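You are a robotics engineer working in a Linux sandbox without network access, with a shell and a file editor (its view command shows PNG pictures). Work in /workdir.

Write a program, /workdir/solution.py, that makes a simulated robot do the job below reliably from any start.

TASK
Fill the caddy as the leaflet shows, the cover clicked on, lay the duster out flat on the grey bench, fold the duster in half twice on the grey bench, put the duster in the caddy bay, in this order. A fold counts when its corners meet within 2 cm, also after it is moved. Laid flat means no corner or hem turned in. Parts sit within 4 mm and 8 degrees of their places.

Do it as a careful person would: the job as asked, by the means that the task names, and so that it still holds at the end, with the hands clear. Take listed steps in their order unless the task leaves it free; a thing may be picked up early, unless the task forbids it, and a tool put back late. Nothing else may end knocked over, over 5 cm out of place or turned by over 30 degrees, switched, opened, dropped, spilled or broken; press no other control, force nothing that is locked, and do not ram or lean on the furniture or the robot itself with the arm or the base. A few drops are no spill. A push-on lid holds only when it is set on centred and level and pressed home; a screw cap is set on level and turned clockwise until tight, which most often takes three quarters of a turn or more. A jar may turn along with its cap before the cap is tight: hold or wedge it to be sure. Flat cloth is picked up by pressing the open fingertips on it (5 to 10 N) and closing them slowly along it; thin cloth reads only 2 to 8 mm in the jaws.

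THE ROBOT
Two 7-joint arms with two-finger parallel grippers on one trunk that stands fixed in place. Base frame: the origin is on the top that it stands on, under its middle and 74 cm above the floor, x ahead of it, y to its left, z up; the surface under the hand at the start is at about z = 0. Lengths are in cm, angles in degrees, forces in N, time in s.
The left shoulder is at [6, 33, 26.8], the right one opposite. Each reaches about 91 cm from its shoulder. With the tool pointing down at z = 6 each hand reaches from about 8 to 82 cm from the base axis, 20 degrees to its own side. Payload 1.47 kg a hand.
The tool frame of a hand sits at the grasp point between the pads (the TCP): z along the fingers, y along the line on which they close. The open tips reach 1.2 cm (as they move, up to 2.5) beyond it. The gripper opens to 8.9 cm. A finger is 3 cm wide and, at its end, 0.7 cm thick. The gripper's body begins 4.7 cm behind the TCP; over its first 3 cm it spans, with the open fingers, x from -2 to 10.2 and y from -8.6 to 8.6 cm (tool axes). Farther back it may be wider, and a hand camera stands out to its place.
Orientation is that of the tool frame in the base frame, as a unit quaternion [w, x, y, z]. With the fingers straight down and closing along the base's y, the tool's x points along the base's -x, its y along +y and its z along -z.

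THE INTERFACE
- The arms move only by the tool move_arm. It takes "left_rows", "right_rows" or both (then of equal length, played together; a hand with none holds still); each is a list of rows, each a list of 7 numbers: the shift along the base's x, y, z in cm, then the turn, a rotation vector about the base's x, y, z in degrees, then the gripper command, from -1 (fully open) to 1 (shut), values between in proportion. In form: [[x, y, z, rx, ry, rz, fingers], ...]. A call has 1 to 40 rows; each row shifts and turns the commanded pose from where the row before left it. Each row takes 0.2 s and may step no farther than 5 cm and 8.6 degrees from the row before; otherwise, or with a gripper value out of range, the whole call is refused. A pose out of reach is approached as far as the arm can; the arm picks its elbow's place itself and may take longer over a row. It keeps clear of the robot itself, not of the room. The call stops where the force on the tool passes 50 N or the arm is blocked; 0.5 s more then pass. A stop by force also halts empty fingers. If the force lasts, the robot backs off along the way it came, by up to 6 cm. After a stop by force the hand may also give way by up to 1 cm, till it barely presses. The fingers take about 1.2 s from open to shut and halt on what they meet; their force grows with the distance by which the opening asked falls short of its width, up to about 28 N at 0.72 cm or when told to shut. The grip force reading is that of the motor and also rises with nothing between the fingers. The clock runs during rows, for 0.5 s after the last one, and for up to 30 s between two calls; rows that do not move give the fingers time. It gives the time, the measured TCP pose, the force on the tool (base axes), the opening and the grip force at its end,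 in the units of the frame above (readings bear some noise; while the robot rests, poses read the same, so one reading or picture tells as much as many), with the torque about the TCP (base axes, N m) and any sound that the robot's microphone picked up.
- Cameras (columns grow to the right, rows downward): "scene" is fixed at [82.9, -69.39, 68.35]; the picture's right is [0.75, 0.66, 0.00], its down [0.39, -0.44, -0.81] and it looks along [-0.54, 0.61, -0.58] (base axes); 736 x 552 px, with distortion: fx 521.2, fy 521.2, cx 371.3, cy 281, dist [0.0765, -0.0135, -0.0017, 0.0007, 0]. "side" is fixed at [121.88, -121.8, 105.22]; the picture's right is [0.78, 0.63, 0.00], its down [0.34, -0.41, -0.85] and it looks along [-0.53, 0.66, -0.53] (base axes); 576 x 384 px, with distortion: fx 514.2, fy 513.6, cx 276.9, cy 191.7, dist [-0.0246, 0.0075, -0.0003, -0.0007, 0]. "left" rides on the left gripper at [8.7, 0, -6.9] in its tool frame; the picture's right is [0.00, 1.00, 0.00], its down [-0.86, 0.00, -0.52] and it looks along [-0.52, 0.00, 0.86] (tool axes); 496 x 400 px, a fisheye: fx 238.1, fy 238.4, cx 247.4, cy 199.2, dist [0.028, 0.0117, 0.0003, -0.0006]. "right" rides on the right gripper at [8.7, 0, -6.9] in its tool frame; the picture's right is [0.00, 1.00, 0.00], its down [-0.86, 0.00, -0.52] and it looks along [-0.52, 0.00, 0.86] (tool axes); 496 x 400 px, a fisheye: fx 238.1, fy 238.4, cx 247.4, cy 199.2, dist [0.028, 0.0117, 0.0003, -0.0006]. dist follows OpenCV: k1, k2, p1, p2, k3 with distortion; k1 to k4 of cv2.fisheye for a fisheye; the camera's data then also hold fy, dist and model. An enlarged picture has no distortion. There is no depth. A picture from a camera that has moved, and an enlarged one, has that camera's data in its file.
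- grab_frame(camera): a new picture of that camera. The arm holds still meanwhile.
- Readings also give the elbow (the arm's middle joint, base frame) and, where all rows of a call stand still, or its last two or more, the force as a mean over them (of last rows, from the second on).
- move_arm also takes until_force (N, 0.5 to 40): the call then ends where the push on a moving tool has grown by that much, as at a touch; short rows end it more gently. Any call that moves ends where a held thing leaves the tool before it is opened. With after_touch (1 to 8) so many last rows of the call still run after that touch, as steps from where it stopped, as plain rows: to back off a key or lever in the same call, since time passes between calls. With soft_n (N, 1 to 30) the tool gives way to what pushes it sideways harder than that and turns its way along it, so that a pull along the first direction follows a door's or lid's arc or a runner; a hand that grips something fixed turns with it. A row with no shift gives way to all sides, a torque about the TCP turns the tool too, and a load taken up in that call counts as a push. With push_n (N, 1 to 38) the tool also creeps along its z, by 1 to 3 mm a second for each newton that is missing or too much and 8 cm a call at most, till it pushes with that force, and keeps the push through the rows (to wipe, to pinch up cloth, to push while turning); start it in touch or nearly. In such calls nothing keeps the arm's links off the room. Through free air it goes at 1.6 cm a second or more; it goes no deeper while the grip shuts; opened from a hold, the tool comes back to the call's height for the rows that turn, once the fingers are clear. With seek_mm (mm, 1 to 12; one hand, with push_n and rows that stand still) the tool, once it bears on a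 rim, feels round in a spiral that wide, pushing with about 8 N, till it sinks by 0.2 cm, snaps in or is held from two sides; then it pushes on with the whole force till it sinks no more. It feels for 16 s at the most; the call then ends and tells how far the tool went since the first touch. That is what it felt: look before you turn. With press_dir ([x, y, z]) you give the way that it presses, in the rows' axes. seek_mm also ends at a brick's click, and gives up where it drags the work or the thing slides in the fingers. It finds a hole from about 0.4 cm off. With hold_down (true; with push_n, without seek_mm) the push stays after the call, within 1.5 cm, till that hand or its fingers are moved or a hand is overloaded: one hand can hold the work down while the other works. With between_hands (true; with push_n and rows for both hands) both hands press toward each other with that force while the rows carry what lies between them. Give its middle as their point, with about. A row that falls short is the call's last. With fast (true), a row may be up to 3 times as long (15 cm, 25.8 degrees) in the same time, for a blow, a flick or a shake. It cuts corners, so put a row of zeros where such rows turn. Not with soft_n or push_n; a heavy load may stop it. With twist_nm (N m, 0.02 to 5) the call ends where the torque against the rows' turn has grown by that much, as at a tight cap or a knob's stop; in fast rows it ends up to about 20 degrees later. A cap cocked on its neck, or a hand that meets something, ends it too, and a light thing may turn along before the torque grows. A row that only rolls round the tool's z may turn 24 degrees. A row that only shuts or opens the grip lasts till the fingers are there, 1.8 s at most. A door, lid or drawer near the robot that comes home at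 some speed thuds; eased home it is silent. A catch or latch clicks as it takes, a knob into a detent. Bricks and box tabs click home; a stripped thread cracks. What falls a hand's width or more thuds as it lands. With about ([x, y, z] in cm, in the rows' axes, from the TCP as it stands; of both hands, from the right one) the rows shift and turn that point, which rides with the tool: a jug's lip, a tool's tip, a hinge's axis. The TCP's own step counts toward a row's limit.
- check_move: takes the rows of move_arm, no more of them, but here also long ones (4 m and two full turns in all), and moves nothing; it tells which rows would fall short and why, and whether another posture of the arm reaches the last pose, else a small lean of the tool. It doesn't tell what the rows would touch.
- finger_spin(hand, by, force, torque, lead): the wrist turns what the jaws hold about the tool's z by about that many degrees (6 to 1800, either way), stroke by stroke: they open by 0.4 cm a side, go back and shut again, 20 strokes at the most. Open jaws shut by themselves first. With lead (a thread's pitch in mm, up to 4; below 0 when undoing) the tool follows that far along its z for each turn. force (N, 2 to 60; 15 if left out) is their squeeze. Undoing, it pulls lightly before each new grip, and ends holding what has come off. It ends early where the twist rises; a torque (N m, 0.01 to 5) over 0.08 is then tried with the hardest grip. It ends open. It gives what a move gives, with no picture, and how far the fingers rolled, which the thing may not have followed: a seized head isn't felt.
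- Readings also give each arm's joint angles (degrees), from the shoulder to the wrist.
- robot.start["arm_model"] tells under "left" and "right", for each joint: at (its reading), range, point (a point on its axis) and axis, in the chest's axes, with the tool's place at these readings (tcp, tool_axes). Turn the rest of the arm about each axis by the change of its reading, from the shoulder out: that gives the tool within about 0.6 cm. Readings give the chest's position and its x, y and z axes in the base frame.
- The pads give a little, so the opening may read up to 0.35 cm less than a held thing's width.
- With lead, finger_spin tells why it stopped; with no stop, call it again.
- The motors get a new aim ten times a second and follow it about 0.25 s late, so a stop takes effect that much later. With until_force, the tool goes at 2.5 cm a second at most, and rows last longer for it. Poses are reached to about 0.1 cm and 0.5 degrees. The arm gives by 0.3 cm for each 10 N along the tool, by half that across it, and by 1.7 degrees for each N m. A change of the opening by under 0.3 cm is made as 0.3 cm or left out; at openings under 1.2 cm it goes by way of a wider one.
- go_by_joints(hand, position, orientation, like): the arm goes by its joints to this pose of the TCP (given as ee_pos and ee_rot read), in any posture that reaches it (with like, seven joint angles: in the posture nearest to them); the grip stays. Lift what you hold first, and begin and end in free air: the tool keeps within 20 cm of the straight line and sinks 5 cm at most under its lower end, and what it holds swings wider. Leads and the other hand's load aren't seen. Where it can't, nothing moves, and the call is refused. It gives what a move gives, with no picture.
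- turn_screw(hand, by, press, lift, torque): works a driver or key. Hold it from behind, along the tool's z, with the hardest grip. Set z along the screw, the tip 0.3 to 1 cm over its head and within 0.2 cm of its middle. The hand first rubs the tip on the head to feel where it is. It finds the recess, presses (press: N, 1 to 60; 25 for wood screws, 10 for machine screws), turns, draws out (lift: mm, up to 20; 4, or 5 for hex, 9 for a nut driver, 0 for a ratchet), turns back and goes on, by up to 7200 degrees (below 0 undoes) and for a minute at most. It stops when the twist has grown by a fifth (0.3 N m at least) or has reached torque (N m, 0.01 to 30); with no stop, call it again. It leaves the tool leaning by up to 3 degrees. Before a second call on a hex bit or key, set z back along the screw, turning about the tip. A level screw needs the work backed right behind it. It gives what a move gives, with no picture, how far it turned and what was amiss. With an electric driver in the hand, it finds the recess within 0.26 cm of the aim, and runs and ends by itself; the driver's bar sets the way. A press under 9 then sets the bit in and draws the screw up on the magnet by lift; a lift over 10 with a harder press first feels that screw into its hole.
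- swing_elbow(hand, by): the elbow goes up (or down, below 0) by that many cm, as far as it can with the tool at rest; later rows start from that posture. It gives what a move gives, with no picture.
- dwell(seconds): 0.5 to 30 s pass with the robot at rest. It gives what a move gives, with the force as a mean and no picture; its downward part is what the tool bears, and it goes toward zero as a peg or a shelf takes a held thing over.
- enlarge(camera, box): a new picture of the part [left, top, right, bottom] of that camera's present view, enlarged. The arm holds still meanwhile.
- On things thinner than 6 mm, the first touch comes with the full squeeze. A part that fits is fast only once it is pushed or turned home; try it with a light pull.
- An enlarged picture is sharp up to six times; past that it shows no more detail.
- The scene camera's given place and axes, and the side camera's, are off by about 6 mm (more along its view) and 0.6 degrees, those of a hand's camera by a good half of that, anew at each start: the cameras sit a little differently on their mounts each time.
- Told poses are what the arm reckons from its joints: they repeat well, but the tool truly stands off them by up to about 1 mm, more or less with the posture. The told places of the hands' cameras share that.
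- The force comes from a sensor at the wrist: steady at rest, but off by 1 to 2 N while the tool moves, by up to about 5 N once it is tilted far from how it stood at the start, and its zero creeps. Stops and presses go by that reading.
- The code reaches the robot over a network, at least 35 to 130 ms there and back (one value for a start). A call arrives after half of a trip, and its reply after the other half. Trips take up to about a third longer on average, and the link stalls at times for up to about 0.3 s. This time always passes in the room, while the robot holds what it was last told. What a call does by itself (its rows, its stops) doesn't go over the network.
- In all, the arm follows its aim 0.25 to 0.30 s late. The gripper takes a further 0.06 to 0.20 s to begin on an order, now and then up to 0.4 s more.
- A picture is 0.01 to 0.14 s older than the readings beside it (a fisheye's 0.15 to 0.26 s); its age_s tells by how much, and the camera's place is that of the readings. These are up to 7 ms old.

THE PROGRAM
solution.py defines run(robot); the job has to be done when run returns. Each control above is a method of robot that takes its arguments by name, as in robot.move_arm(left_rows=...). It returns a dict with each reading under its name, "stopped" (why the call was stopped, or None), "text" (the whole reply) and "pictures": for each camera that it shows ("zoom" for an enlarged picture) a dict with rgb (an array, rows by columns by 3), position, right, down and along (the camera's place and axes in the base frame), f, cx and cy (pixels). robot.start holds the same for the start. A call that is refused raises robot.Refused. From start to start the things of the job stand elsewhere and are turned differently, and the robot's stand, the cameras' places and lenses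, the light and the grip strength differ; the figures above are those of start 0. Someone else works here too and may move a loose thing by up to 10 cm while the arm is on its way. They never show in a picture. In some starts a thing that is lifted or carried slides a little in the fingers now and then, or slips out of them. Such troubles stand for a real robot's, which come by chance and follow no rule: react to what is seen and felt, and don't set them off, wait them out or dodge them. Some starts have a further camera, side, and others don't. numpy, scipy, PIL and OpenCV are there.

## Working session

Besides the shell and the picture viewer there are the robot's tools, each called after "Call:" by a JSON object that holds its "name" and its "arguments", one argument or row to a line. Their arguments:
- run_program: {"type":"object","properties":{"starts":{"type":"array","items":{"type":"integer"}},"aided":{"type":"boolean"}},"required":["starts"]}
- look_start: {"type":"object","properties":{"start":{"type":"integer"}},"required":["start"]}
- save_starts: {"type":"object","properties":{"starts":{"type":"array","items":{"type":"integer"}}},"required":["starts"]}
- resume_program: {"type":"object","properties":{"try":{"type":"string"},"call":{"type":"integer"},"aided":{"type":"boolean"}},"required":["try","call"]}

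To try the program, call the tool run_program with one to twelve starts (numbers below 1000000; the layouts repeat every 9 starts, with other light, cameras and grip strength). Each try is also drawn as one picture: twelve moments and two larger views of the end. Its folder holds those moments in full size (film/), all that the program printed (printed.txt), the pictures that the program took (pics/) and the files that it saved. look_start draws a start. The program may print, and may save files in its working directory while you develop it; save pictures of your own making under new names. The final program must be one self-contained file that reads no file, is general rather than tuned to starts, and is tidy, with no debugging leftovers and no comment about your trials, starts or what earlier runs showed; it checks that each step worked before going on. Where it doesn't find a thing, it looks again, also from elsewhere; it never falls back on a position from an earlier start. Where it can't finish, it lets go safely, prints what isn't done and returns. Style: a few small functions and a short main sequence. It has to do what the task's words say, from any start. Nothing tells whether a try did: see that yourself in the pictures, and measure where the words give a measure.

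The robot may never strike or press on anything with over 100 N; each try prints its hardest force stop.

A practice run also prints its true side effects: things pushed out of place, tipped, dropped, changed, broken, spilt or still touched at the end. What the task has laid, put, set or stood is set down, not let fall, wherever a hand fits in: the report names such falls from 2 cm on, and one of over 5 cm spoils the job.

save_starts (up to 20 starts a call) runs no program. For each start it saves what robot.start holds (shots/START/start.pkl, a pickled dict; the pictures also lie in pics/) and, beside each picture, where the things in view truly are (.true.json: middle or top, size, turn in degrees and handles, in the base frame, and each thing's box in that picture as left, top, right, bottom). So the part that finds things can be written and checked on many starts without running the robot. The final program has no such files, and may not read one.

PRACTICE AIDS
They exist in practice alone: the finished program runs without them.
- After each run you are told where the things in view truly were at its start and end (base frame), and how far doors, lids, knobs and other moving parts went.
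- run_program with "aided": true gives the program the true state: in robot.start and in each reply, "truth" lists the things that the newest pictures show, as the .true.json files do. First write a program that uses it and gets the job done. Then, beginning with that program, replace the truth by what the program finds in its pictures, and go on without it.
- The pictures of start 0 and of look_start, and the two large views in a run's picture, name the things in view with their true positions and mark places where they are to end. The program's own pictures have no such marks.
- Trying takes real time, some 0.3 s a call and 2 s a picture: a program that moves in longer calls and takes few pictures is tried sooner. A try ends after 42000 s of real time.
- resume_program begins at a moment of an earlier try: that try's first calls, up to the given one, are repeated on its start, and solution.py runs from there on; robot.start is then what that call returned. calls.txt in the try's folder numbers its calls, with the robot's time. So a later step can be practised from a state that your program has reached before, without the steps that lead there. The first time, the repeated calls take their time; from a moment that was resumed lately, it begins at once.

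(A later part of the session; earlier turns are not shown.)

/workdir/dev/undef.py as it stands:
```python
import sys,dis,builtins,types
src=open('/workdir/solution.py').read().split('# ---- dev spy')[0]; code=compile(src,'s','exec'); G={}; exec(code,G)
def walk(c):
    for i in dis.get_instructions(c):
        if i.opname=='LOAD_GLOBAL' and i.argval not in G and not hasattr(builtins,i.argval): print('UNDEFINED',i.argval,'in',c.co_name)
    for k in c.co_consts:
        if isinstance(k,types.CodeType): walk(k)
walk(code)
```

Call:
{"name": "run_program", "arguments": {
  "starts": [27,28,29,30,31,32,33,34,35,36,38,39],
  "aided": true
}}

```text
start 27: the program ran to its end; ended at 309 s after 155 calls; force stops 0; side effects: none; picture: runs/123_start27/film.png
truly, at the start (base frame, cm): pump bottle middle [33.5, -36.5, 6.6], turned 111.0 degrees; slim black marker middle [29.2, -25.3, 6.9], turned 111.0 degrees; slim orange marker middle [31.2, -30.4, 6.9], turned 111.0 degrees; red eraser middle [39.7, -24.6, 2.5], turned 111.0 degrees; pump cover middle [43.2, -33.9, 2.6], turned 111.0 degrees; duster middle [27.4, 2.8, 2.0], its own corners [[36.1, 7.5, 0.3], [35.7, -2.5, 0.4], [17.6, -3.1, 0.3], [26.1, 14.9, 0.6]], 29% lying open; grey bench top [12.6, -2.0, 0.0], turned -90.0 degrees; caddy bay top [37.6, 39.0, 0.6], turned 90.0 degrees; small parts board middle [36.4, -30.1, 1.9], turned 111.0 degrees; cleaning caddy middle [37.6, 35.0, 2.0], turned 90.0 degrees
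truly, at the end (base frame, cm): pump bottle middle [30.6, 25.1, 6.3], turned 99.0 degrees; slim black marker middle [29.2, -25.3, 6.9], turned 111.0 degrees; slim orange marker middle [31.2, -30.4, 6.9], turned 111.0 degrees; red eraser middle [39.7, -24.6, 2.5], turned 111.0 degrees; pump cover middle [30.6, 25.1, 10.8], turned -81.0 degrees; duster middle [27.4, 2.8, 2.0], its own corners [[36.1, 7.5, 0.3], [35.7, -2.5, 0.4], [17.6, -3.1, 0.3], [26.1, 14.9, 0.6]], 29% lying open; grey bench top [12.6, -2.0, 0.0], turned -90.0 degrees; caddy bay top [37.5, 39.1, 0.6], turned 89.0 degrees; board eraser middle [68.0, 64.6, 25.9], turned 0.0 degrees; cleaning caddy middle [37.5, 35.1, 2.0], turned 89.0 degrees
Setback (cover): practice drop
OK

start 28: the program ran to its end; ended at 565 s after 290 calls; force stops 0; side effects: none; picture: runs/123_start28/film.png
truly, at the start (base frame, cm): pump bottle middle [30.6, -30.1, 6.6], turned 98.0 degrees; slim black marker middle [28.9, -18.2, 6.9], turned 98.0 degrees; slim orange marker middle [29.7, -23.7, 6.9], turned 98.0 degrees; red eraser middle [39.3, -19.8, 2.5], turned 98.0 degrees; pump cover middle [40.6, -29.8, 2.6], turned 98.0 degrees; duster middle [27.4, 2.8, 2.0], its own corners [[36.1, 7.5, 0.3], [35.7, -2.5, 0.4], [17.6, -3.1, 0.3], [26.1, 14.9, 0.6]], 29% lying open; grey bench top [12.6, -2.0, 0.0], turned -90.0 degrees; caddy bay top [37.6, 39.0, 0.6], turned 90.0 degrees; small parts board middle [34.8, -24.5, 1.9], turned 98.0 degrees; cleaning caddy middle [37.6, 35.0, 2.0], turned 90.0 degrees
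truly, at the end (base frame, cm): pump bottle middle [30.8, 25.1, 6.3], turned 98.0 degrees; slim black marker middle [36.4, 22.8, 6.2], turned 113.0 degrees; slim orange marker middle [36.4, 27.1, 6.2], turned 127.0 degrees; red eraser middle [43.2, 25.2, 2.2], turned 0.0 degrees; pump cover middle [30.8, 25.1, 10.8], turned 93.0 degrees; duster middle [27.4, 2.8, 2.0], its own corners [[36.1, 7.5, 0.3], [35.7, -2.5, 0.4], [17.6, -3.1, 0.3], [26.1, 14.9, 0.6]], 29% lying open; grey bench top [12.6, -2.0, 0.0], turned -90.0 degrees; caddy bay top [37.6, 39.1, 0.6], turned 90.0 degrees; cleaning caddy middle [37.6, 35.1, 2.0], turned 90.0 degrees
Setback (cover): the cover is not in the fingers
Setback (orange marker): practice drop
Setback (eraser): practice drop
OK

start 29: the program ran to its end; ended at 764 s after 352 calls; force stops 0; side effects: none; picture: runs/123_start29/film.png
truly, at the start (base frame, cm): pump bottle middle [6.8, -17.0, 6.6], turned 52.0 degrees; slim black marker middle [14.2, -7.5, 6.9], turned 52.0 degrees; slim orange marker middle [10.8, -11.9, 6.9], turned 52.0 degrees; red eraser middle [20.2, -16.1, 2.5], turned 52.0 degrees; pump cover middle [14.0, -23.9, 2.6], turned 52.0 degrees; duster middle [28.4, 10.9, 2.0], its own corners [[37.9, 8.1, 0.3], [30.5, 1.3, 0.4], [17.4, 13.6, 0.3], [36.1, 20.4, 0.6]], 29% lying open; grey bench top [14.6, 18.0, 0.0], turned -135.0 degrees; caddy bay top [61.2, 29.3, 0.6], turned 45.0 degrees; cleaning caddy middle [58.4, 26.5, 2.0], turned 45.0 degrees; small parts board middle [13.8, -16.1, 1.9], turned 52.0 degrees
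truly, at the end (base frame, cm): pump bottle middle [46.6, 24.1, 6.3], turned 46.0 degrees; slim black marker middle [49.0, 18.5, 6.2], turned -176.0 degrees; slim orange marker middle [52.0, 21.5, 6.2], turned 46.0 degrees; red eraser middle [55.4, 15.4, 2.2], turned -45.0 degrees; pump cover middle [46.6, 24.1, 10.8], turned 57.0 degrees; duster middle [28.4, 10.9, 2.0], its own corners [[37.9, 8.1, 0.3], [30.5, 1.3, 0.4], [17.4, 13.6, 0.3], [36.1, 20.4, 0.6]], 29% lying open; grey bench top [14.6, 18.0, 0.0], turned -135.0 degrees; caddy bay top [61.3, 29.2, 0.6], turned 45.0 degrees; cleaning caddy middle [58.5, 26.4, 2.0], turned 45.0 degrees; board eraser middle [100.8, 25.9, 25.9], turned -45.0 degrees
Setback (black marker): practice drop
Setback (black marker): the black marker does not go in
Setback (black marker): the black marker needs another grip
Setback (black marker): it slipped out of the fingers
Setback (black marker): it slipped out of the fingers
Setback (eraser): practice drop
OK

start 30: the program ran to its end; ended at 464 s after 238 calls; force stops 0; side effects: none; picture: runs/123_start30/film.png
truly, at the start (base frame, cm): pump bottle middle [8.9, -11.6, 6.6], turned 19.0 degrees; slim black marker middle [20.2, -7.6, 6.9], turned 19.0 degrees; slim orange marker middle [15.0, -9.4, 6.9], turned 19.0 degrees; red eraser middle [20.7, -18.1, 2.5], turned 19.0 degrees; pump cover middle [11.2, -21.4, 2.6], turned 19.0 degrees; duster middle [28.4, 10.9, 2.0], its own corners [[37.9, 8.1, 0.3], [30.5, 1.3, 0.4], [17.4, 13.6, 0.3], [36.1, 20.4, 0.6]], 29% lying open; grey bench top [14.6, 18.0, 0.0], turned -135.0 degrees; caddy bay top [61.2, 29.3, 0.6], turned 45.0 degrees; cleaning caddy middle [58.4, 26.5, 2.0], turned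 45.0 degrees; small parts board middle [15.2, -14.7, 1.9], turned 19.0 degrees
truly, at the end (base frame, cm): pump bottle middle [46.6, 24.5, 6.3], turned 26.0 degrees; slim black marker middle [48.9, 18.8, 6.2], turned 5.0 degrees; slim orange marker middle [52.0, 21.9, 6.2], turned 20.0 degrees; red eraser middle [55.5, 15.7, 2.2], turned -45.0 degrees; pump cover middle [46.6, 24.5, 10.8], turned 6.0 degrees; duster middle [28.4, 10.9, 2.0], its own corners [[37.9, 8.1, 0.3], [30.5, 1.3, 0.4], [17.4, 13.6, 0.3], [36.1, 20.4, 0.6]], 29% lying open; grey bench top [14.6, 18.0, 0.0], turned -135.0 degrees; caddy bay top [61.3, 29.5, 0.6], turned 45.0 degrees; cleaning caddy middle [58.5, 26.7, 2.0], turned 45.0 degrees
Setback (black marker): practice drop
Setback (eraser): practice drop
OK

start 31: the program ran to its end; ended at 471 s after 244 calls; force stops 0; side effects: none; picture: runs/123_start31/film.png
truly, at the start (base frame, cm): pump bottle middle [30.5, -35.4, 6.6], turned 86.0 degrees; slim black marker middle [31.3, -23.5, 6.9], turned 86.0 degrees; slim orange marker middle [30.9, -28.9, 6.9], turned 86.0 degrees; red eraser middle [41.1, -27.1, 2.5], turned 86.0 degrees; pump cover middle [40.4, -37.1, 2.6], turned 86.0 degrees; duster middle [27.4, 2.8, 2.0], its own corners [[36.1, 7.5, 0.3], [35.7, -2.5, 0.4], [17.6, -3.1, 0.3], [26.1, 14.9, 0.6]], 29% lying open; grey bench top [12.6, -2.0, 0.0], turned -90.0 degrees; caddy bay top [37.6, 39.0, 0.6], turned 90.0 degrees; small parts board middle [35.8, -30.8, 1.9], turned 86.0 degrees; cleaning caddy middle [37.6, 35.0, 2.0], turned 90.0 degrees
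truly, at the end (base frame, cm): pump bottle middle [30.6, 25.2, 6.3], turned 89.0 degrees; slim black marker middle [36.2, 23.0, 6.2], turned 79.0 degrees; slim orange marker middle [36.2, 27.2, 6.2], turned -108.0 degrees; red eraser middle [43.0, 25.3, 2.2], turned 0.0 degrees; pump cover middle [30.6, 25.2, 10.8], turned 83.0 degrees; duster middle [27.4, 2.8, 2.0], its own corners [[36.1, 7.5, 0.3], [35.7, -2.7, 0.4], [17.6, -3.1, 0.3], [26.1, 14.9, 0.6]], 29% lying open; grey bench top [12.6, -2.0, 0.0], turned -90.0 degrees; caddy bay top [37.4, 39.3, 0.6], turned 90.0 degrees; cleaning caddy middle [37.4, 35.3, 2.0], turned 90.0 degrees
Setback (orange marker): practice drop
Setback (eraser): practice drop
OK

start 32: the program ran to its end; ended at 642 s after 334 calls; force stops 0; side effects: none; picture: runs/123_start32/film.png
truly, at the start (base frame, cm): pump bottle middle [32.1, -33.4, 6.6], turned 84.0 degrees; slim black marker middle [33.4, -21.5, 6.9], turned 84.0 degrees; slim orange marker middle [32.8, -26.9, 6.9], turned 84.0 degrees; red eraser middle [43.0, -25.5, 2.5], turned 84.0 degrees; pump cover middle [41.9, -35.4, 2.6], turned 84.0 degrees; duster middle [27.4, 2.8, 2.0], its own corners [[36.1, 7.5, 0.3], [35.7, -2.5, 0.4], [17.6, -3.1, 0.3], [26.1, 14.9, 0.6]], 29% lying open; grey bench top [12.6, -2.0, 0.0], turned -90.0 degrees; caddy bay top [37.6, 39.0, 0.6], turned 90.0 degrees; small parts board middle [37.6, -29.0, 1.9], turned 84.0 degrees; cleaning caddy middle [37.6, 35.0, 2.0], turned 90.0 degrees
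truly, at the end (base frame, cm): pump bottle middle [30.5, 24.9, 6.3], turned 75.0 degrees; slim black marker middle [36.1, 22.6, 6.2], turned 96.0 degrees; slim orange marker middle [36.2, 26.9, 6.2], turned 82.0 degrees; red eraser middle [47.4, -5.3, 1.8], turned 72.0 degrees; pump cover middle [30.5, 24.9, 10.8], turned 82.0 degrees; duster middle [27.4, 2.8, 2.0], its own corners [[36.1, 7.5, 0.3], [35.7, -2.5, 0.4], [17.6, -3.1, 0.3], [26.1, 14.9, 0.6]], 29% lying open; grey bench top [12.6, -2.0, 0.0], turned -90.0 degrees; caddy bay top [37.5, 38.9, 0.6], turned 89.0 degrees; small parts board middle [37.8, -29.1, 1.9], turned 84.0 degrees; board eraser middle [68.0, 64.6, 25.9], turned 0.0 degrees
Setback (black marker): practice drop
Setback (eraser): practice drop
Setback (eraser): the eraser is not in the fingers
Setback (eraser): the eraser is not in the fingers
Setback (eraser): the eraser is not in the fingers
Setback (eraser): the eraser is not in the fingers
Setback (eraser): the eraser is not in the fingers
FAILED eraser

start 33: the program ran to its end; ended at 591 s after 301 calls; force stops 0; side effects: none; picture: runs/123_start33/film.png
truly, at the start (base frame, cm): pump bottle middle [31.4, -32.9, 6.6], turned 83.0 degrees; slim black marker middle [32.9, -21.0, 6.9], turned 83.0 degrees; slim orange marker middle [32.2, -26.5, 6.9], turned 83.0 degrees; red eraser middle [42.5, -25.3, 2.5], turned 83.0 degrees; pump cover middle [41.2, -35.2, 2.6], turned 83.0 degrees; duster middle [27.4, 2.8, 2.0], its own corners [[36.1, 7.5, 0.3], [35.7, -2.5, 0.4], [17.6, -3.1, 0.3], [26.1, 14.9, 0.6]], 29% lying open; grey bench top [12.6, -2.0, 0.0], turned -90.0 degrees; caddy bay top [37.6, 39.0, 0.6], turned 90.0 degrees; small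 parts board middle [37.0, -28.6, 1.9], turned 83.0 degrees; cleaning caddy middle [37.6, 35.0, 2.0], turned 90.0 degrees
truly, at the end (base frame, cm): pump bottle middle [30.6, 24.8, 6.3], turned 69.0 degrees; slim black marker middle [37.5, 19.1, 1.1], turned 169.0 degrees; slim orange marker middle [32.2, -26.5, 6.9], turned 83.0 degrees; red eraser middle [42.5, -25.3, 2.5], turned 83.0 degrees; pump cover middle [30.6, 24.8, 10.8], turned 86.0 degrees; duster middle [27.4, 2.8, 2.0], its own corners [[36.1, 7.5, 0.3], [35.7, -2.5, 0.4], [17.6, -3.1, 0.3], [26.1, 14.9, 0.6]], 29% lying open; grey bench top [12.6, -2.0, 0.0], turned -90.0 degrees; caddy bay top [37.5, 38.7, 0.6], turned 89.0 degrees; cleaning caddy middle [37.5, 34.7, 2.0], turned 89.0 degrees
Setback (black marker): practice drop
Setback (black marker): the black marker has moved
Setback (black marker): the fingers met something above the black marker
Setback (black marker): the fingers met something above the black marker
Setback (black marker): the fingers met something above the black marker
Setback (black marker): the fingers met something above the black marker
FAILED black marker

start 34: the program ran to its end; ended at 380 s after 188 calls; force stops 0; side effects: none; picture: runs/123_start34/film.png
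truly, at the start (base frame, cm): pump bottle middle [32.2, -34.4, 6.6], turned 109.0 degrees; slim black marker middle [28.4, -23.0, 6.9], turned 109.0 degrees; slim orange marker middle [30.2, -28.2, 6.9], turned 109.0 degrees; red eraser middle [38.8, -22.7, 2.5], turned 109.0 degrees; pump cover middle [42.0, -32.2, 2.6], turned 109.0 degrees; duster middle [27.4, 2.8, 2.0], its own corners [[36.1, 7.5, 0.3], [35.7, -2.5, 0.4], [17.6, -3.1, 0.3], [26.1, 14.9, 0.6]], 29% lying open; grey bench top [12.6, -2.0, 0.0], turned -90.0 degrees; caddy bay top [37.6, 39.0, 0.6], turned 90.0 degrees; small parts board middle [35.4, -28.1, 1.9], turned 109.0 degrees; cleaning caddy middle [37.6, 35.0, 2.0], turned 90.0 degrees
truly, at the end (base frame, cm): pump bottle middle [30.6, 24.7, 6.3], turned 125.0 degrees; slim black marker middle [28.4, -23.0, 6.9], turned 109.0 degrees; slim orange marker middle [30.2, -28.2, 6.9], turned 109.0 degrees; red eraser middle [38.8, -22.7, 2.5], turned 109.0 degrees; pump cover middle [30.6, 24.7, 10.8], turned 101.0 degrees; duster middle [27.4, 2.8, 2.0], its own corners [[36.1, 7.5, 0.3], [35.7, -2.5, 0.4], [17.6, -3.1, 0.3], [26.1, 14.9, 0.6]], 29% lying open; grey bench top [12.6, -2.0, 0.0], turned -90.0 degrees; caddy bay top [37.5, 38.6, 0.6], turned 90.0 degrees; cleaning caddy middle [37.5, 34.6, 2.0], turned 90.0 degrees
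Setback (cover): practice drop
Setback (cover): the cover needs another grip
OK

start 35: the program ran to its end; ended at 352 s after 174 calls; force stops 0; side effects: none; picture: runs/123_start35/film.png
truly, at the start (base frame, cm): pump bottle middle [30.0, -21.3, 6.6], turned 84.0 degrees; slim black marker middle [31.3, -9.4, 6.9], turned 84.0 degrees; slim orange marker middle [30.7, -14.8, 6.9], turned 84.0 degrees; red eraser middle [40.9, -13.4, 2.5], turned 84.0 degrees; pump cover middle [39.8, -23.4, 2.6], turned 84.0 degrees; duster middle [27.4, 12.8, 2.0], its own corners [[36.1, 17.5, 0.3], [35.7, 7.5, 0.4], [17.6, 6.9, 0.3], [26.1, 24.9, 0.6]], 29% lying open; grey bench top [12.6, 8.0, 0.0], turned -90.0 degrees; caddy bay top [37.6, 49.0, 0.6], turned 90.0 degrees; small parts board middle [35.5, -16.9, 1.9], turned 84.0 degrees; cleaning caddy middle [37.6, 45.0, 2.0], turned 90.0 degrees
truly, at the end (base frame, cm): pump bottle middle [30.7, 35.0, 6.3], turned 63.0 degrees; slim black marker middle [31.3, -9.4, 6.9], turned 84.0 degrees; slim orange marker middle [30.7, -14.8, 6.9], turned 84.0 degrees; red eraser middle [40.9, -13.4, 2.5], turned 84.0 degrees; pump cover middle [30.7, 35.0, 10.8], turned 138.0 degrees; duster middle [27.4, 12.8, 2.0], its own corners [[36.1, 17.5, 0.3], [35.7, 7.5, 0.4], [17.6, 6.9, 0.3], [26.1, 24.9, 0.6]], 29% lying open; grey bench top [12.6, 8.0, 0.0], turned -90.0 degrees; caddy bay top [37.6, 49.1, 0.6], turned 90.0 degrees; cleaning caddy middle [37.6, 45.1, 2.0], turned 90.0 degrees
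Setback (cover): practice drop
Setback (cover): the cover needs another grip
OK

start 36: the program ran to its end; ended at 927 s after 414 calls; force stops 0; side effects: none; picture: runs/123_start36/film.png
truly, at the start (base frame, cm): pump bottle middle [33.5, -36.5, 6.6], turned 111.0 degrees; slim black marker middle [29.2, -25.3, 6.9], turned 111.0 degrees; slim orange marker middle [31.2, -30.4, 6.9], turned 111.0 degrees; red eraser middle [39.7, -24.6, 2.5], turned 111.0 degrees; pump cover middle [43.2, -33.9, 2.6], turned 111.0 degrees; duster middle [27.4, 2.8, 2.0], its own corners [[36.1, 7.5, 0.3], [35.7, -2.5, 0.4], [17.6, -3.1, 0.3], [26.1, 14.9, 0.6]], 29% lying open; grey bench top [12.6, -2.0, 0.0], turned -90.0 degrees; caddy bay top [37.6, 39.0, 0.6], turned 90.0 degrees; small parts board middle [36.4, -30.1, 1.9], turned 111.0 degrees; cleaning caddy middle [37.6, 35.0, 2.0], turned 90.0 degrees
truly, at the end (base frame, cm): pump bottle middle [30.9, 25.0, 6.3], turned 89.0 degrees; slim black marker middle [29.2, -25.3, 6.9], turned 111.0 degrees; slim orange marker middle [31.2, -30.4, 6.9], turned 111.0 degrees; red eraser middle [39.7, -24.6, 2.5], turned 111.0 degrees; pump cover middle [30.9, 25.0, 10.8], turned 137.0 degrees; duster middle [27.4, 2.8, 2.0], its own corners [[36.1, 7.5, 0.3], [35.7, -2.5, 0.4], [17.6, -3.1, 0.3], [26.1, 14.9, 0.6]], 29% lying open; grey bench top [12.6, -2.0, 0.0], turned -90.0 degrees; caddy bay top [37.8, 39.0, 0.6], turned 90.0 degrees; board eraser middle [68.0, 64.6, 25.9], turned 0.0 degrees; cleaning caddy middle [37.7, 35.0, 2.0], turned 90.0 degrees
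Setback (cover): practice drop
Setback (cover): the cover does not go in
Setback (cover): the cover needs another grip
OK

start 38: the program ran to its end; ended at 425 s after 220 calls; force stops 0; side effects: none; picture: runs/123_start38/film.png
truly, at the start (base frame, cm): pump bottle middle [6.8, -17.0, 6.6], turned 52.0 degrees; slim black marker middle [14.2, -7.5, 6.9], turned 52.0 degrees; slim orange marker middle [10.8, -11.9, 6.9], turned 52.0 degrees; red eraser middle [20.2, -16.1, 2.5], turned 52.0 degrees; pump cover middle [14.0, -23.9, 2.6], turned 52.0 degrees; duster middle [28.5, 10.9, 2.0], its own corners [[37.9, 8.1, 0.3], [30.5, 1.3, 0.4], [17.4, 13.6, 0.3], [36.1, 20.4, 0.6]], 29% lying open; grey bench top [14.6, 18.0, 0.0], turned -135.0 degrees; caddy bay top [61.2, 29.3, 0.6], turned 45.0 degrees; cleaning caddy middle [58.4, 26.4, 2.0], turned 45.0 degrees; small parts board middle [13.8, -16.1, 1.9], turned 52.0 degrees
truly, at the end (base frame, cm): pump bottle middle [46.6, 24.4, 6.3], turned 50.0 degrees; slim black marker middle [48.8, 18.9, 6.2], turned 93.0 degrees; slim orange marker middle [51.9, 21.9, 6.2], turned 63.0 degrees; red eraser middle [55.4, 15.7, 2.2], turned -45.0 degrees; pump cover middle [46.6, 24.4, 10.8], turned 55.0 degrees; duster middle [28.5, 10.9, 2.0], its own corners [[37.9, 8.1, 0.3], [30.5, 1.3, 0.4], [17.4, 13.6, 0.3], [36.1, 20.4, 0.6]], 29% lying open; grey bench top [14.6, 18.0, 0.0], turned -135.0 degrees; caddy bay top [61.3, 29.5, 0.6], turned 45.0 degrees; cleaning caddy middle [58.4, 26.7, 2.0], turned 45.0 degrees
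Setback (orange marker): practice drop
Setback (eraser): practice drop
OK

start 39: the program ran to its end; ended at 513 s after 253 calls; force stops 0; side effects: none; picture: runs/123_start39/film.png
truly, at the start (base frame, cm): pump bottle middle [8.9, -11.6, 6.6], turned 19.0 degrees; slim black marker middle [20.2, -7.6, 6.9], turned 19.0 degrees; slim orange marker middle [15.0, -9.4, 6.9], turned 19.0 degrees; red eraser middle [20.7, -18.1, 2.5], turned 19.0 degrees; pump cover middle [11.2, -21.4, 2.6], turned 19.0 degrees; duster middle [28.4, 10.9, 2.0], its own corners [[37.9, 8.1, 0.3], [30.5, 1.3, 0.4], [17.4, 13.6, 0.3], [36.1, 20.4, 0.6]], 29% lying open; grey bench top [14.6, 18.0, 0.0], turned -135.0 degrees; caddy bay top [61.2, 29.3, 0.6], turned 45.0 degrees; cleaning caddy middle [58.4, 26.5, 2.0], turned 45.0 degrees; small parts board middle [15.2, -14.7, 1.9], turned 19.0 degrees
truly, at the end (base frame, cm): pump bottle middle [46.6, 24.3, 6.3], turned 4.0 degrees; slim black marker middle [48.8, 18.7, 6.2], turned 169.0 degrees; slim orange marker middle [51.9, 21.8, 6.2], turned 23.0 degrees; red eraser middle [55.3, 15.7, 2.2], turned -45.0 degrees; pump cover middle [46.6, 24.3, 10.8], turned 16.0 degrees; duster middle [28.5, 10.9, 2.0], its own corners [[37.9, 8.1, 0.3], [30.2, 1.0, 0.3], [17.4, 13.6, 0.3], [36.1, 20.4, 0.6]], 29% lying open; grey bench top [14.6, 18.0, 0.0], turned -135.0 degrees; caddy bay top [61.3, 29.4, 0.6], turned 45.0 degrees; cleaning caddy middle [58.4, 26.6, 2.0], turned 45.0 degrees
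Setback (bottle): it slipped out of the fingers
Setback (black marker): practice drop
Setback (eraser): practice drop
Setback (eraser): it slipped out of the fingers
OK
```

```bash
cd /workdir && ls && wc -l src/*.py && cat build.sh && ls runs | tail -30
```

```text
__pycache__
build.sh
dev
last.sh
mont.py
pics
q.txt
runs
shots
solution.py
src
start0
z.sh
   71 src/a_base.py
  282 src/b_arm.py
  176 src/c_sight.py
   81 src/d_things.py
  118 src/e_eyes.py
  230 src/f_parts.py
  146 src/g_duster.py
  401 src/h_fold.py
   30 src/z_main.py
 1535 total
#!/bin/sh
cat src/*.py "$@" > solution.py
python3 /workdir/dev/undef.py
119_start297
119_start298
119_start299
119_start300
119_start301
119_start302
119_start303
120_start18
120_start19
120_start20
120_start21
120_start22
120_start23
120_start24
120_start25
120_start26
121_start19
122_start24
123_start27
123_start28
123_start29
123_start30
123_start31
123_start32
123_start33
123_start34
123_start35
123_start36
123_start38
123_start39
```

```bash
cd /workdir && ls runs/123_start32 runs/123_start33 && cat runs/123_start32/printed.txt | head -60
```

```text
runs/123_start32:
calls.txt
film
film.png
log.txt
pics
printed.txt
solution.py
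views.pkl

runs/123_start33:
calls.txt
film
film.png
log.txt
pics
printed.txt
solution.py
views.pkl
Setback (black marker): practice drop
Setback (eraser): practice drop
Setback (eraser): the eraser is not in the fingers
Setback (eraser): the eraser is not in the fingers
Setback (eraser): the eraser is not in the fingers
Setback (eraser): the eraser is not in the fingers
Setback (eraser): the eraser is not in the fingers
FAILED eraser
```

```bash
cd /workdir && cat src/a_base.py src/b_arm.py
```

```text
"""Fill the cleaning caddy, then spread, fold and stow the duster.

Lengths are in cm, angles in degrees and forces in N, all in the robot's base frame.
"""
from collections import namedtuple
from itertools import compress, islice, permutations, product

import cv2
import numpy as np
from scipy.ndimage import gaussian_filter, map_coordinates, minimum_filter1d
from scipy.spatial import ConvexHull
from scipy.spatial.transform import Rotation

HANDS = ('left', 'right')
UP = np.array([0., 0., 1.])
OPEN = 8.9
PALM = 4.7
HOVER = 20.
AMPLE = 2.5
CAMERA = np.array([8.7, 0, -6.9])
PARK = {'left': ((50, 48, 45), 90), 'right': ((16, -68, 48), 180)}
# Posts are upright cylinders that the arms keep clear of: x, y, radius, top.
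MAST = [(0, 0, 6, 10), (5, 0, 4, 10), (-1, 0, 3.5, 30), (-5, 0, 5, 85)]


class Setback(Exception):
    """A step didn't work; the robot looks again and retries."""


# ---------------------------------------------------------------- geometry

def unit(v):
    return np.asarray(v, float) / np.linalg.norm(v, axis=-1, keepdims=True)


def heading(angle):
    return np.array([np.cos(np.radians(angle)), np.sin(np.radians(angle)), 0.])


def bearing(v):
    return np.degrees(np.arctan2(v[1], v[0]))


def at_height(p, z):
    return np.array([p[0], p[1], z], float)


def turn(axis, angle):
    return cv2.Rodrigues(np.radians(angle) * np.asarray(axis, float))[0]


def lean(toward, angle):
    """The turn that tips an upright thing toward a heading."""
    return turn(heading(toward + 90), angle)


def down(yaw, tilt=0.):
    """Tool axes with the fingers down, the camera behind the heading and the wrist tipped along it."""
    return lean(yaw, tilt) @ turn(UP, yaw) @ np.diag([-1., 1., -1.])


def tip_length(width):
    """How far the fingertips reach beyond the TCP at an opening."""
    return np.sqrt(5.5 ** 2 - (width / 2 - .9) ** 2) - 3


def by_tips(tips, axes, width):
    """The waypoint (TCP, tool axes, opening) that puts the fingertips at a place."""
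    return tips - tip_length(width) * axes[:, 2], axes, width


# ---------------------------------------------------------------- arms

class Arm:
    """Kinematics and rough shape of one arm, for many postures at once."""

    def __init__(self, model, chest):
        self.at = np.array(model['at'])
        self.range = np.array(model['range'])
        self.points = np.array(model['point']) + chest
        self.axes = np.array([unit(axis) for axis in model['axis']])
        self.tcp = np.array(model['tcp']) + chest
        self.tool = Rotation.from_matrix(np.array(model['tool_axes']).T).as_matrix()
        self.shoulder = self.points[0]

    def forward(self, q):
        """The TCP, the tool's axes, and each joint's point and axis."""
        spin, shift = np.tile(np.eye(3), (len(q), 1, 1)), np.zeros((len(q), 3))
        points, axes = [], []
        for point, axis, angle in zip(self.points, self.axes, np.radians(q - self.at).T):
            points.append(spin @ point + shift)
            axes.append(spin @ axis)
            cross = np.cross(np.eye(3), axis)
            spin = spin @ (np.eye(3) + np.multiply.outer(np.sin(angle), cross)
                           + np.multiply.outer(1 - np.cos(angle), cross @ cross))
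            shift = points[-1] - spin @ point
        return spin @ self.tcp + shift, spin @ self.tool, np.stack(points, 1), np.stack(axes, 1)

    def reach(self, q, p, axes, rounds=3, free=np.ones(7)):
        """The postures that least joint motion leads to, and by how much they miss."""
        for _ in range(rounds):
            tcp, tool, points, pivots = self.forward(q)
            gain = np.concatenate([np.cross(pivots, tcp[:, None] - points) / 30, pivots], 2) * free[:, None]
            miss = np.c_[(p - tcp) / 30, np.cross(tool, axes, axis=1).sum(2) / 2]
            step = (gain @ np.linalg.solve(gain.swapaxes(1, 2) @ gain + 1e-3 * np.eye(6), miss[..., None]))[..., 0]
            q = q + np.degrees(step / np.maximum(1, 2 * np.abs(step).max(1, keepdims=True)))
        return q, 30 * np.linalg.norm(miss, axis=1)

    def upright(self, p, axes):
        """The postures with the elbow straight up that reach these poses."""
        q = np.tile([0., 0, 0, 125, 0, 55, 0], (len(p), 1))
        q[:, 0] = bearing((p - 20 * axes[:, :, 2] - self.shoulder).T) * self.axes[0, 2]
        roll = self.forward(q)[1].swapaxes(1, 2) @ axes
        q[:, 6] = bearing([roll[:, 0, 0] + roll[:, 1, 1], roll[:, 1, 0] - roll[:, 0, 1]])
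        q[:, 6] *= np.sign(self.axes[6] @ self.tool[:, 2])
        q = self.reach(q, p, axes, 12, np.array([1, 1, 0, 1, 1, 1, 1]))[0]
        q[:, 6] = (q[:, 6] + 180) % 360 - 180
        return q

    def balls(self, q, width):
        """Balls (x, y, z, radius) that cover the fingers (the first four), the hand and the arm."""
        tcp, tool, points, axes = self.forward(q)
        knuckle, back = np.interp(width, [0, 4, OPEN], [4.4, 6.1, 7.7]), np.interp(width, [0, 4, OPEN], [4.4, 5.1, 7])
        half = [(0, width / 2 + .2, tip_length(width) - 1.4, 1.4), (0, width / 2 + .8, -2.4, 1.5),
                (0, knuckle, -back, 1), (.4, 2.6, -7.4, 2.9), (0, 1.6, -12.5, 3.9)]
        hand = np.array([(x, side * y, z, r) for x, y, z, r in half for side in (1, -1)]
                        + [(-3.7, 0, -10, 2.6), (9.2, 0, -8.3, 1.9), (5.5, 0, -10.7, 1.2), (0, 0, -18, 4.3),
                           (0, 0, -24.7, 5)])
        wrist, elbow = points[:, 5], points[:, 3]
        back = axes[:, 4] * np.sign(((elbow - wrist) * axes[:, 4]).sum(1, keepdims=True))
        links = [wrist + k * back for k in (0, 10, 20, 30)] + [elbow, (points[:, 2] + self.shoulder) / 2]
        links += [points[:, 0] + k * axes[:, 1] for k in (-8, 8)] + [points[:, 0] - k * UP for k in (0, 10, 20)]
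        centres = np.concatenate([tcp[:, None] + hand[:, :3] @ tool.swapaxes(1, 2), np.stack(links, 1)], 1)
        return centres, np.r_[hand[:, 3], 6.5, 6, 6, 7, 7.5, 8, 7, 7, 9, 8.8, 9]

    def ease(self, q):
        """How far (in cm, roughly) a posture is from a joint's end, a stretched arm or an elbow far behind."""
        elbow = self.forward(q)[2][:, 3]
        slack = np.minimum(q - self.range[:, 0], self.range[:, 1] - q).min(1)
        behind = np.max([(elbow - self.shoulder) @ heading(np.copysign(way, self.shoulder[1])) for way in (130, 155, 180)], 0)
        return np.min([(slack - 5) / 4, (q[:, 3] - 38) / 8, (np.abs(q[:, 5]) - 8) / 4, (13.5 - behind) / 2,
                       (elbow[:, 2] - 30) / 2], 0)


def between(start, end, share):
    """Waypoints part of the way from start to end."""
    swing = Rotation.from_matrix(end[1] @ start[1].swapaxes(-1, -2)).as_rotvec()
    return (start[0] + share * (end[0] - start[0]), Rotation.from_rotvec(share * swing).as_matrix() @ start[1],
            start[2] + share * (end[2] - start[2]))


def steps_needed(start, end, length, angle):
    swing = Rotation.from_matrix(end[1] @ start[1].swapaxes(-1, -2)).magnitude()
    shift = np.linalg.norm(end[0] - start[0], axis=-1)
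    return int(np.ceil(max(np.max(shift) / length, np.degrees(np.max(swing)) / angle, 1)))


def gap(one, other):
    """The least distance between two sets of balls."""
    (a, ra), (b, rb) = one, other
    square = (a ** 2).sum(-1)[..., None] + (b ** 2).sum(-1)[..., None, :] - 2 * a @ b.swapaxes(-1, -2)
    return (np.sqrt(np.maximum(square, 0)) - ra[:, None] - rb).min((-1, -2))


def post_gap(balls, posts):
    centres, radii = balls
    posts = np.array(posts, float)
    aside = np.linalg.norm(centres[:, :, None, :2] - posts[:, :2], axis=3) - posts[:, 2]
    above = centres[:, :, None, 2] - posts[:, 3]
    return (np.hypot(np.maximum(aside, 0), np.maximum(above, 0)) - radii[:, None]).min((1, 2))


class Rig:
    """Plans and makes the arms' moves. A stroke gives each hand that takes part a list of waypoints."""

    def __init__(self, robot):
        self.robot, self.now = robot, robot.start
        chest = np.array(robot.start['chest position'])
        self.arms = {h: Arm(robot.start['arm_model'][h], chest) for h in HANDS}
        self.asked = {h: self.width(h) for h in HANDS}
        self.rest = {h: (np.array(p, float), down(yaw), OPEN) for h, (p, yaw) in PARK.items()}
        self.posts, self.fences, self.leeway, self.sounds = {}, [], 0, ''
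        self.chance, self.whim = np.random.default_rng(0), 0

    def width(self, hand):
        return self.now[hand + '_grip_width']

    def pose(self, hand):
        axes = Rotation.from_quat(np.roll(self.now[hand + '_ee_rot'], -1)).as_matrix()
        return np.array(self.now[hand + '_ee_pos']), axes, self.asked[hand]

    def posture(self, hand, waypoint):
        return self.arms[hand].upright(waypoint[0][None], waypoint[1][None])

    def posts_but(self, names):
        return [post for name, posts in self.posts.items() if name not in names for post in posts]

    def sweep(self, paths, ignore=()):
        """Steps through many paths for each hand, all with the same openings.

        Yields the balls of both arms, and the room that each moving one has on its own.
        """
        paths = {h: [(np.array([path[k][0] for path in many]), np.array([path[k][1] for path in many]), way[2])
                     for k, way in enumerate(many[0])] for h, many in paths.items()}
        posts = MAST + [(x, y, radius - self.leeway * (top < 5), top) for x, y, radius, top in self.posts_but(ignore)]
        q = {h: self.arms[h].upright(*path[0][:2]) for h, path in paths.items()}
        balls, room = {h: self.arms[h].balls(self.posture(h, self.rest[h]), OPEN) for h in HANDS}, {}
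        for k in range(len(next(iter(paths.values())))):
            legs = {h: (path[max(k - 1, 0)], path[k]) for h, path in paths.items()}
            count = max(steps_needed(*leg, 5, 20) for leg in legs.values())
            for share in np.arange(1, count + 1) / count:
                for h, leg in legs.items():
                    p, axes, width = between(*leg, share)
                    q[h], miss = self.arms[h].reach(q[h], p, axes)
                    balls[h] = centres, radii = self.arms[h].balls(q[h], width)
                    own = gap((centres[:, :15], radii[:15]), (centres[:, -6:], radii[-6:]))
                    inside = [limit - (centres @ way + radii)[:, :17].max(1) for way, limit in self.fences]
                    room[h] = np.min([self.arms[h].ease(q[h]), np.where(miss > .3, -miss, np.inf), own, *inside,
                                      post_gap(balls[h], posts) - .3, 2 * ((centres[..., 2] - radii)[:, 4:-3].min(1) - 1)], 0)
                yield balls['left'], balls['right'], room

    def margins(self, strokes, ignore=()):
        """The least room that each stroke leaves."""
        steps = self.sweep({h: [stroke[h] for stroke in strokes] for h in strokes[0]}, ignore)
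        return np.min([np.min([gap(left, right), *room.values()], 0) for left, right, room in steps], 0)

    def choose(self, options, ignore=()):
        """Of (cost, stroke, ...) options, the one that best weighs its cost against the room it leaves, if any is safe.

        The whim blurs the costs, so that a retry goes about it in another way.
        """
        best, top, groups = None, -np.inf, {}
        options = sorted(((cost + self.whim * self.chance.random(), *rest) for cost, *rest in options), key=lambda o: o[0])
        for k, option in enumerate(options):
            kind = str([(h, [way[2] for way in path]) for h, path in option[1].items()])
            groups.setdefault((k // 200, kind), []).append(option)
        for group in groups.values():
            if AMPLE - group[0][0] > top:
                room = self.margins([option[1] for option in group], ignore)
                worth = np.where(room > 0, np.minimum(room, AMPLE) - [option[0] for option in group], -np.inf)
                if worth.max() > top:
                    best, top = group[worth.argmax()], worth.max()
        return best

    def pairs(self, paths):
        """The best (cost, stroke) options for both hands that can be made of each hand's (cost, path) options."""
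        fit = {}
        for hand, options in paths.items():
            room = self.margins([{hand: path} for _, path in options]) if options else np.zeros(0)
            fit[hand] = sorted(compress(options, room > 0), key=lambda option: option[0])[:50]
            if not fit[hand]:
                return []
        steps = self.sweep({hand: [path for _, path in options] for hand, options in fit.items()})
        least = np.min([np.minimum(gap((left[0][:, None], left[1]), right), np.minimum.outer(room['left'], room['right']))
                        for left, right, room in steps], 0).ravel()
        options = [(left[0] + right[0], {'left': left[1], 'right': right[1]}) for left, right in product(*map(fit.get, HANDS))]
        order = np.argsort([cost for cost, _ in options] - np.minimum(least, AMPLE))
        return [options[k] for k in order if least[k] > 0][:40]

    def follow(self, stroke, pace=3., **how):
        """Moves through the waypoints in straight lines, pace cm to a row. Tells why it stopped, if it did."""
        last, rows = {h: self.pose(h) for h in stroke}, {h: [] for h in stroke}
        for ways in zip(*stroke.values()):
            count = max(steps_needed(last[h], way, pace, min(8, 4 * pace)) for h, way in zip(stroke, ways))
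            for h, (p, axes, width) in zip(stroke, ways):
                swing = Rotation.from_matrix(axes @ last[h][1].T).as_rotvec(degrees=True)
                rows[h] += [[*(p - last[h][0]) / count, *swing / count, w]
                            for w in np.linspace(last[h][2], width, count + 1)[1:]]
                last[h] = p, axes, width
        return self.play(rows, **how)

    def play(self, rows, **how):
        """Plays rows of shift, turn and opening."""
        for first in range(0, len(next(iter(rows.values()))), 40):
            part = {h: np.array(rows[h][first:first + 40], float) for h in rows}
            self.asked.update({h: part[h][-1, 6] for h in part})
            self.now = self.robot.move_arm(**{h + '_rows': np.c_[r[:, :6], np.clip(1 - 2 * r[:, 6] / OPEN, -1, 1)].tolist()
                                              for h, r in part.items()}, **how)
            self.sounds += self.now.get('heard', '')
            if self.now['stopped'] or 'out of reach' in self.now['text']:
                return self.now['stopped'] or 'out of reach'
        return None

    def move(self, stroke, pace=3., least=-1, **how):
        """Follows a stroke to its end, or to a touch if asked. What the fingers hold is lost at an opening under least."""
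        for ways in zip(*stroke.values()):
            for _ in range(3):
                stopped = self.follow({hand: [way] for hand, way in zip(stroke, ways)}, pace, **how)
                if min(map(self.width, stroke)) < least:
                    raise Setback('it slipped out of the fingers')
                if 'left the tool' not in str(stopped):
                    break
            if stopped and not how:
                raise Setback(stopped)

    def grip(self, hands, width):
        return self.play({h: [[0, 0, 0, 0, 0, 0, width]] for h in hands})

    def rise(self):
        """Lifts each hand that is still low."""
        poses = {h: self.pose(h) for h in HANDS}
        low = {h: [(at_height(p, HOVER), axes, width)] for h, (p, axes, width) in poses.items() if p[2] < HOVER - 3}
        if low:
            self.follow(low)

    def let_go(self):
        """Sets down whatever the hands hold, and lifts them."""
        held = {h: self.pose(h) for h in HANDS if self.asked[h] == 0 and self.width(h) > .25}
        if held:
            self.follow({h: [(at_height(p, 3), axes, 0)] for h, (p, axes, _) in held.items()}, .5, until_force=4)
            self.grip(held, min(OPEN, max(map(self.width, held)) + 2.5))
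        self.rise()

    def jump(self, hand, waypoint):
        """Takes an empty hand by its joints to a waypoint, ending with the elbow up."""
        start, end = np.array(self.now[hand + '_joint angles']), self.posture(hand, waypoint)[0]
        if np.abs(end - start).max() < 8 and np.linalg.norm(self.pose(hand)[0] - waypoint[0]) < .3:
            return
        postures = np.linspace(start, end, 2 + int(abs(end[0] - start[0]) / 65))[1:]
        places, tools = self.arms[hand].forward(postures)[:2]
        places[-1], tools[-1] = waypoint[:2]
        for p, axes, like in zip(places, tools, postures):
            quaternion = np.roll(Rotation.from_matrix(axes).as_quat(), 1)
            self.now = self.robot.go_by_joints(hand=hand, position=p.tolist(), orientation=quaternion.tolist(),
                                               like=like.tolist())
            if self.now['stopped']:
                raise Setback(self.now['stopped'])

    def begin(self, stroke):
        """Brings the hands to a stroke's first waypoints and parks the one that has no part in it."""
        self.rise()
        if len(stroke) == 2:
            self.jump('left', self.rest['left'])
        for hand in sorted(HANDS[::-1], key=lambda h: h in stroke):
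            self.jump(hand, stroke[hand][0] if hand in stroke else self.rest[hand])
        for hand, path in stroke.items():
            if abs(self.asked[hand] - path[0][2]) > .2:
                self.grip([hand], path[0][2])

    def take_up(self, options, ignore=()):
        """Chooses a stroke and begins it, passing over those whose start the robot refuses."""
        options = list(options)
        for _ in range(5):
            option = self.choose(options, ignore)
            if option is None:
                raise Setback('no safe way for the arms')
            try:
                self.begin(option[1])
                return option
            except self.robot.Refused:
                hand, path = next(iter(option[1].items()))
                options = [o for o in options if hand not in o[1] or np.abs(o[1][hand][0][1] - path[0][1]).max() > .3]
        raise Setback('the robot finds no way to the start')
```

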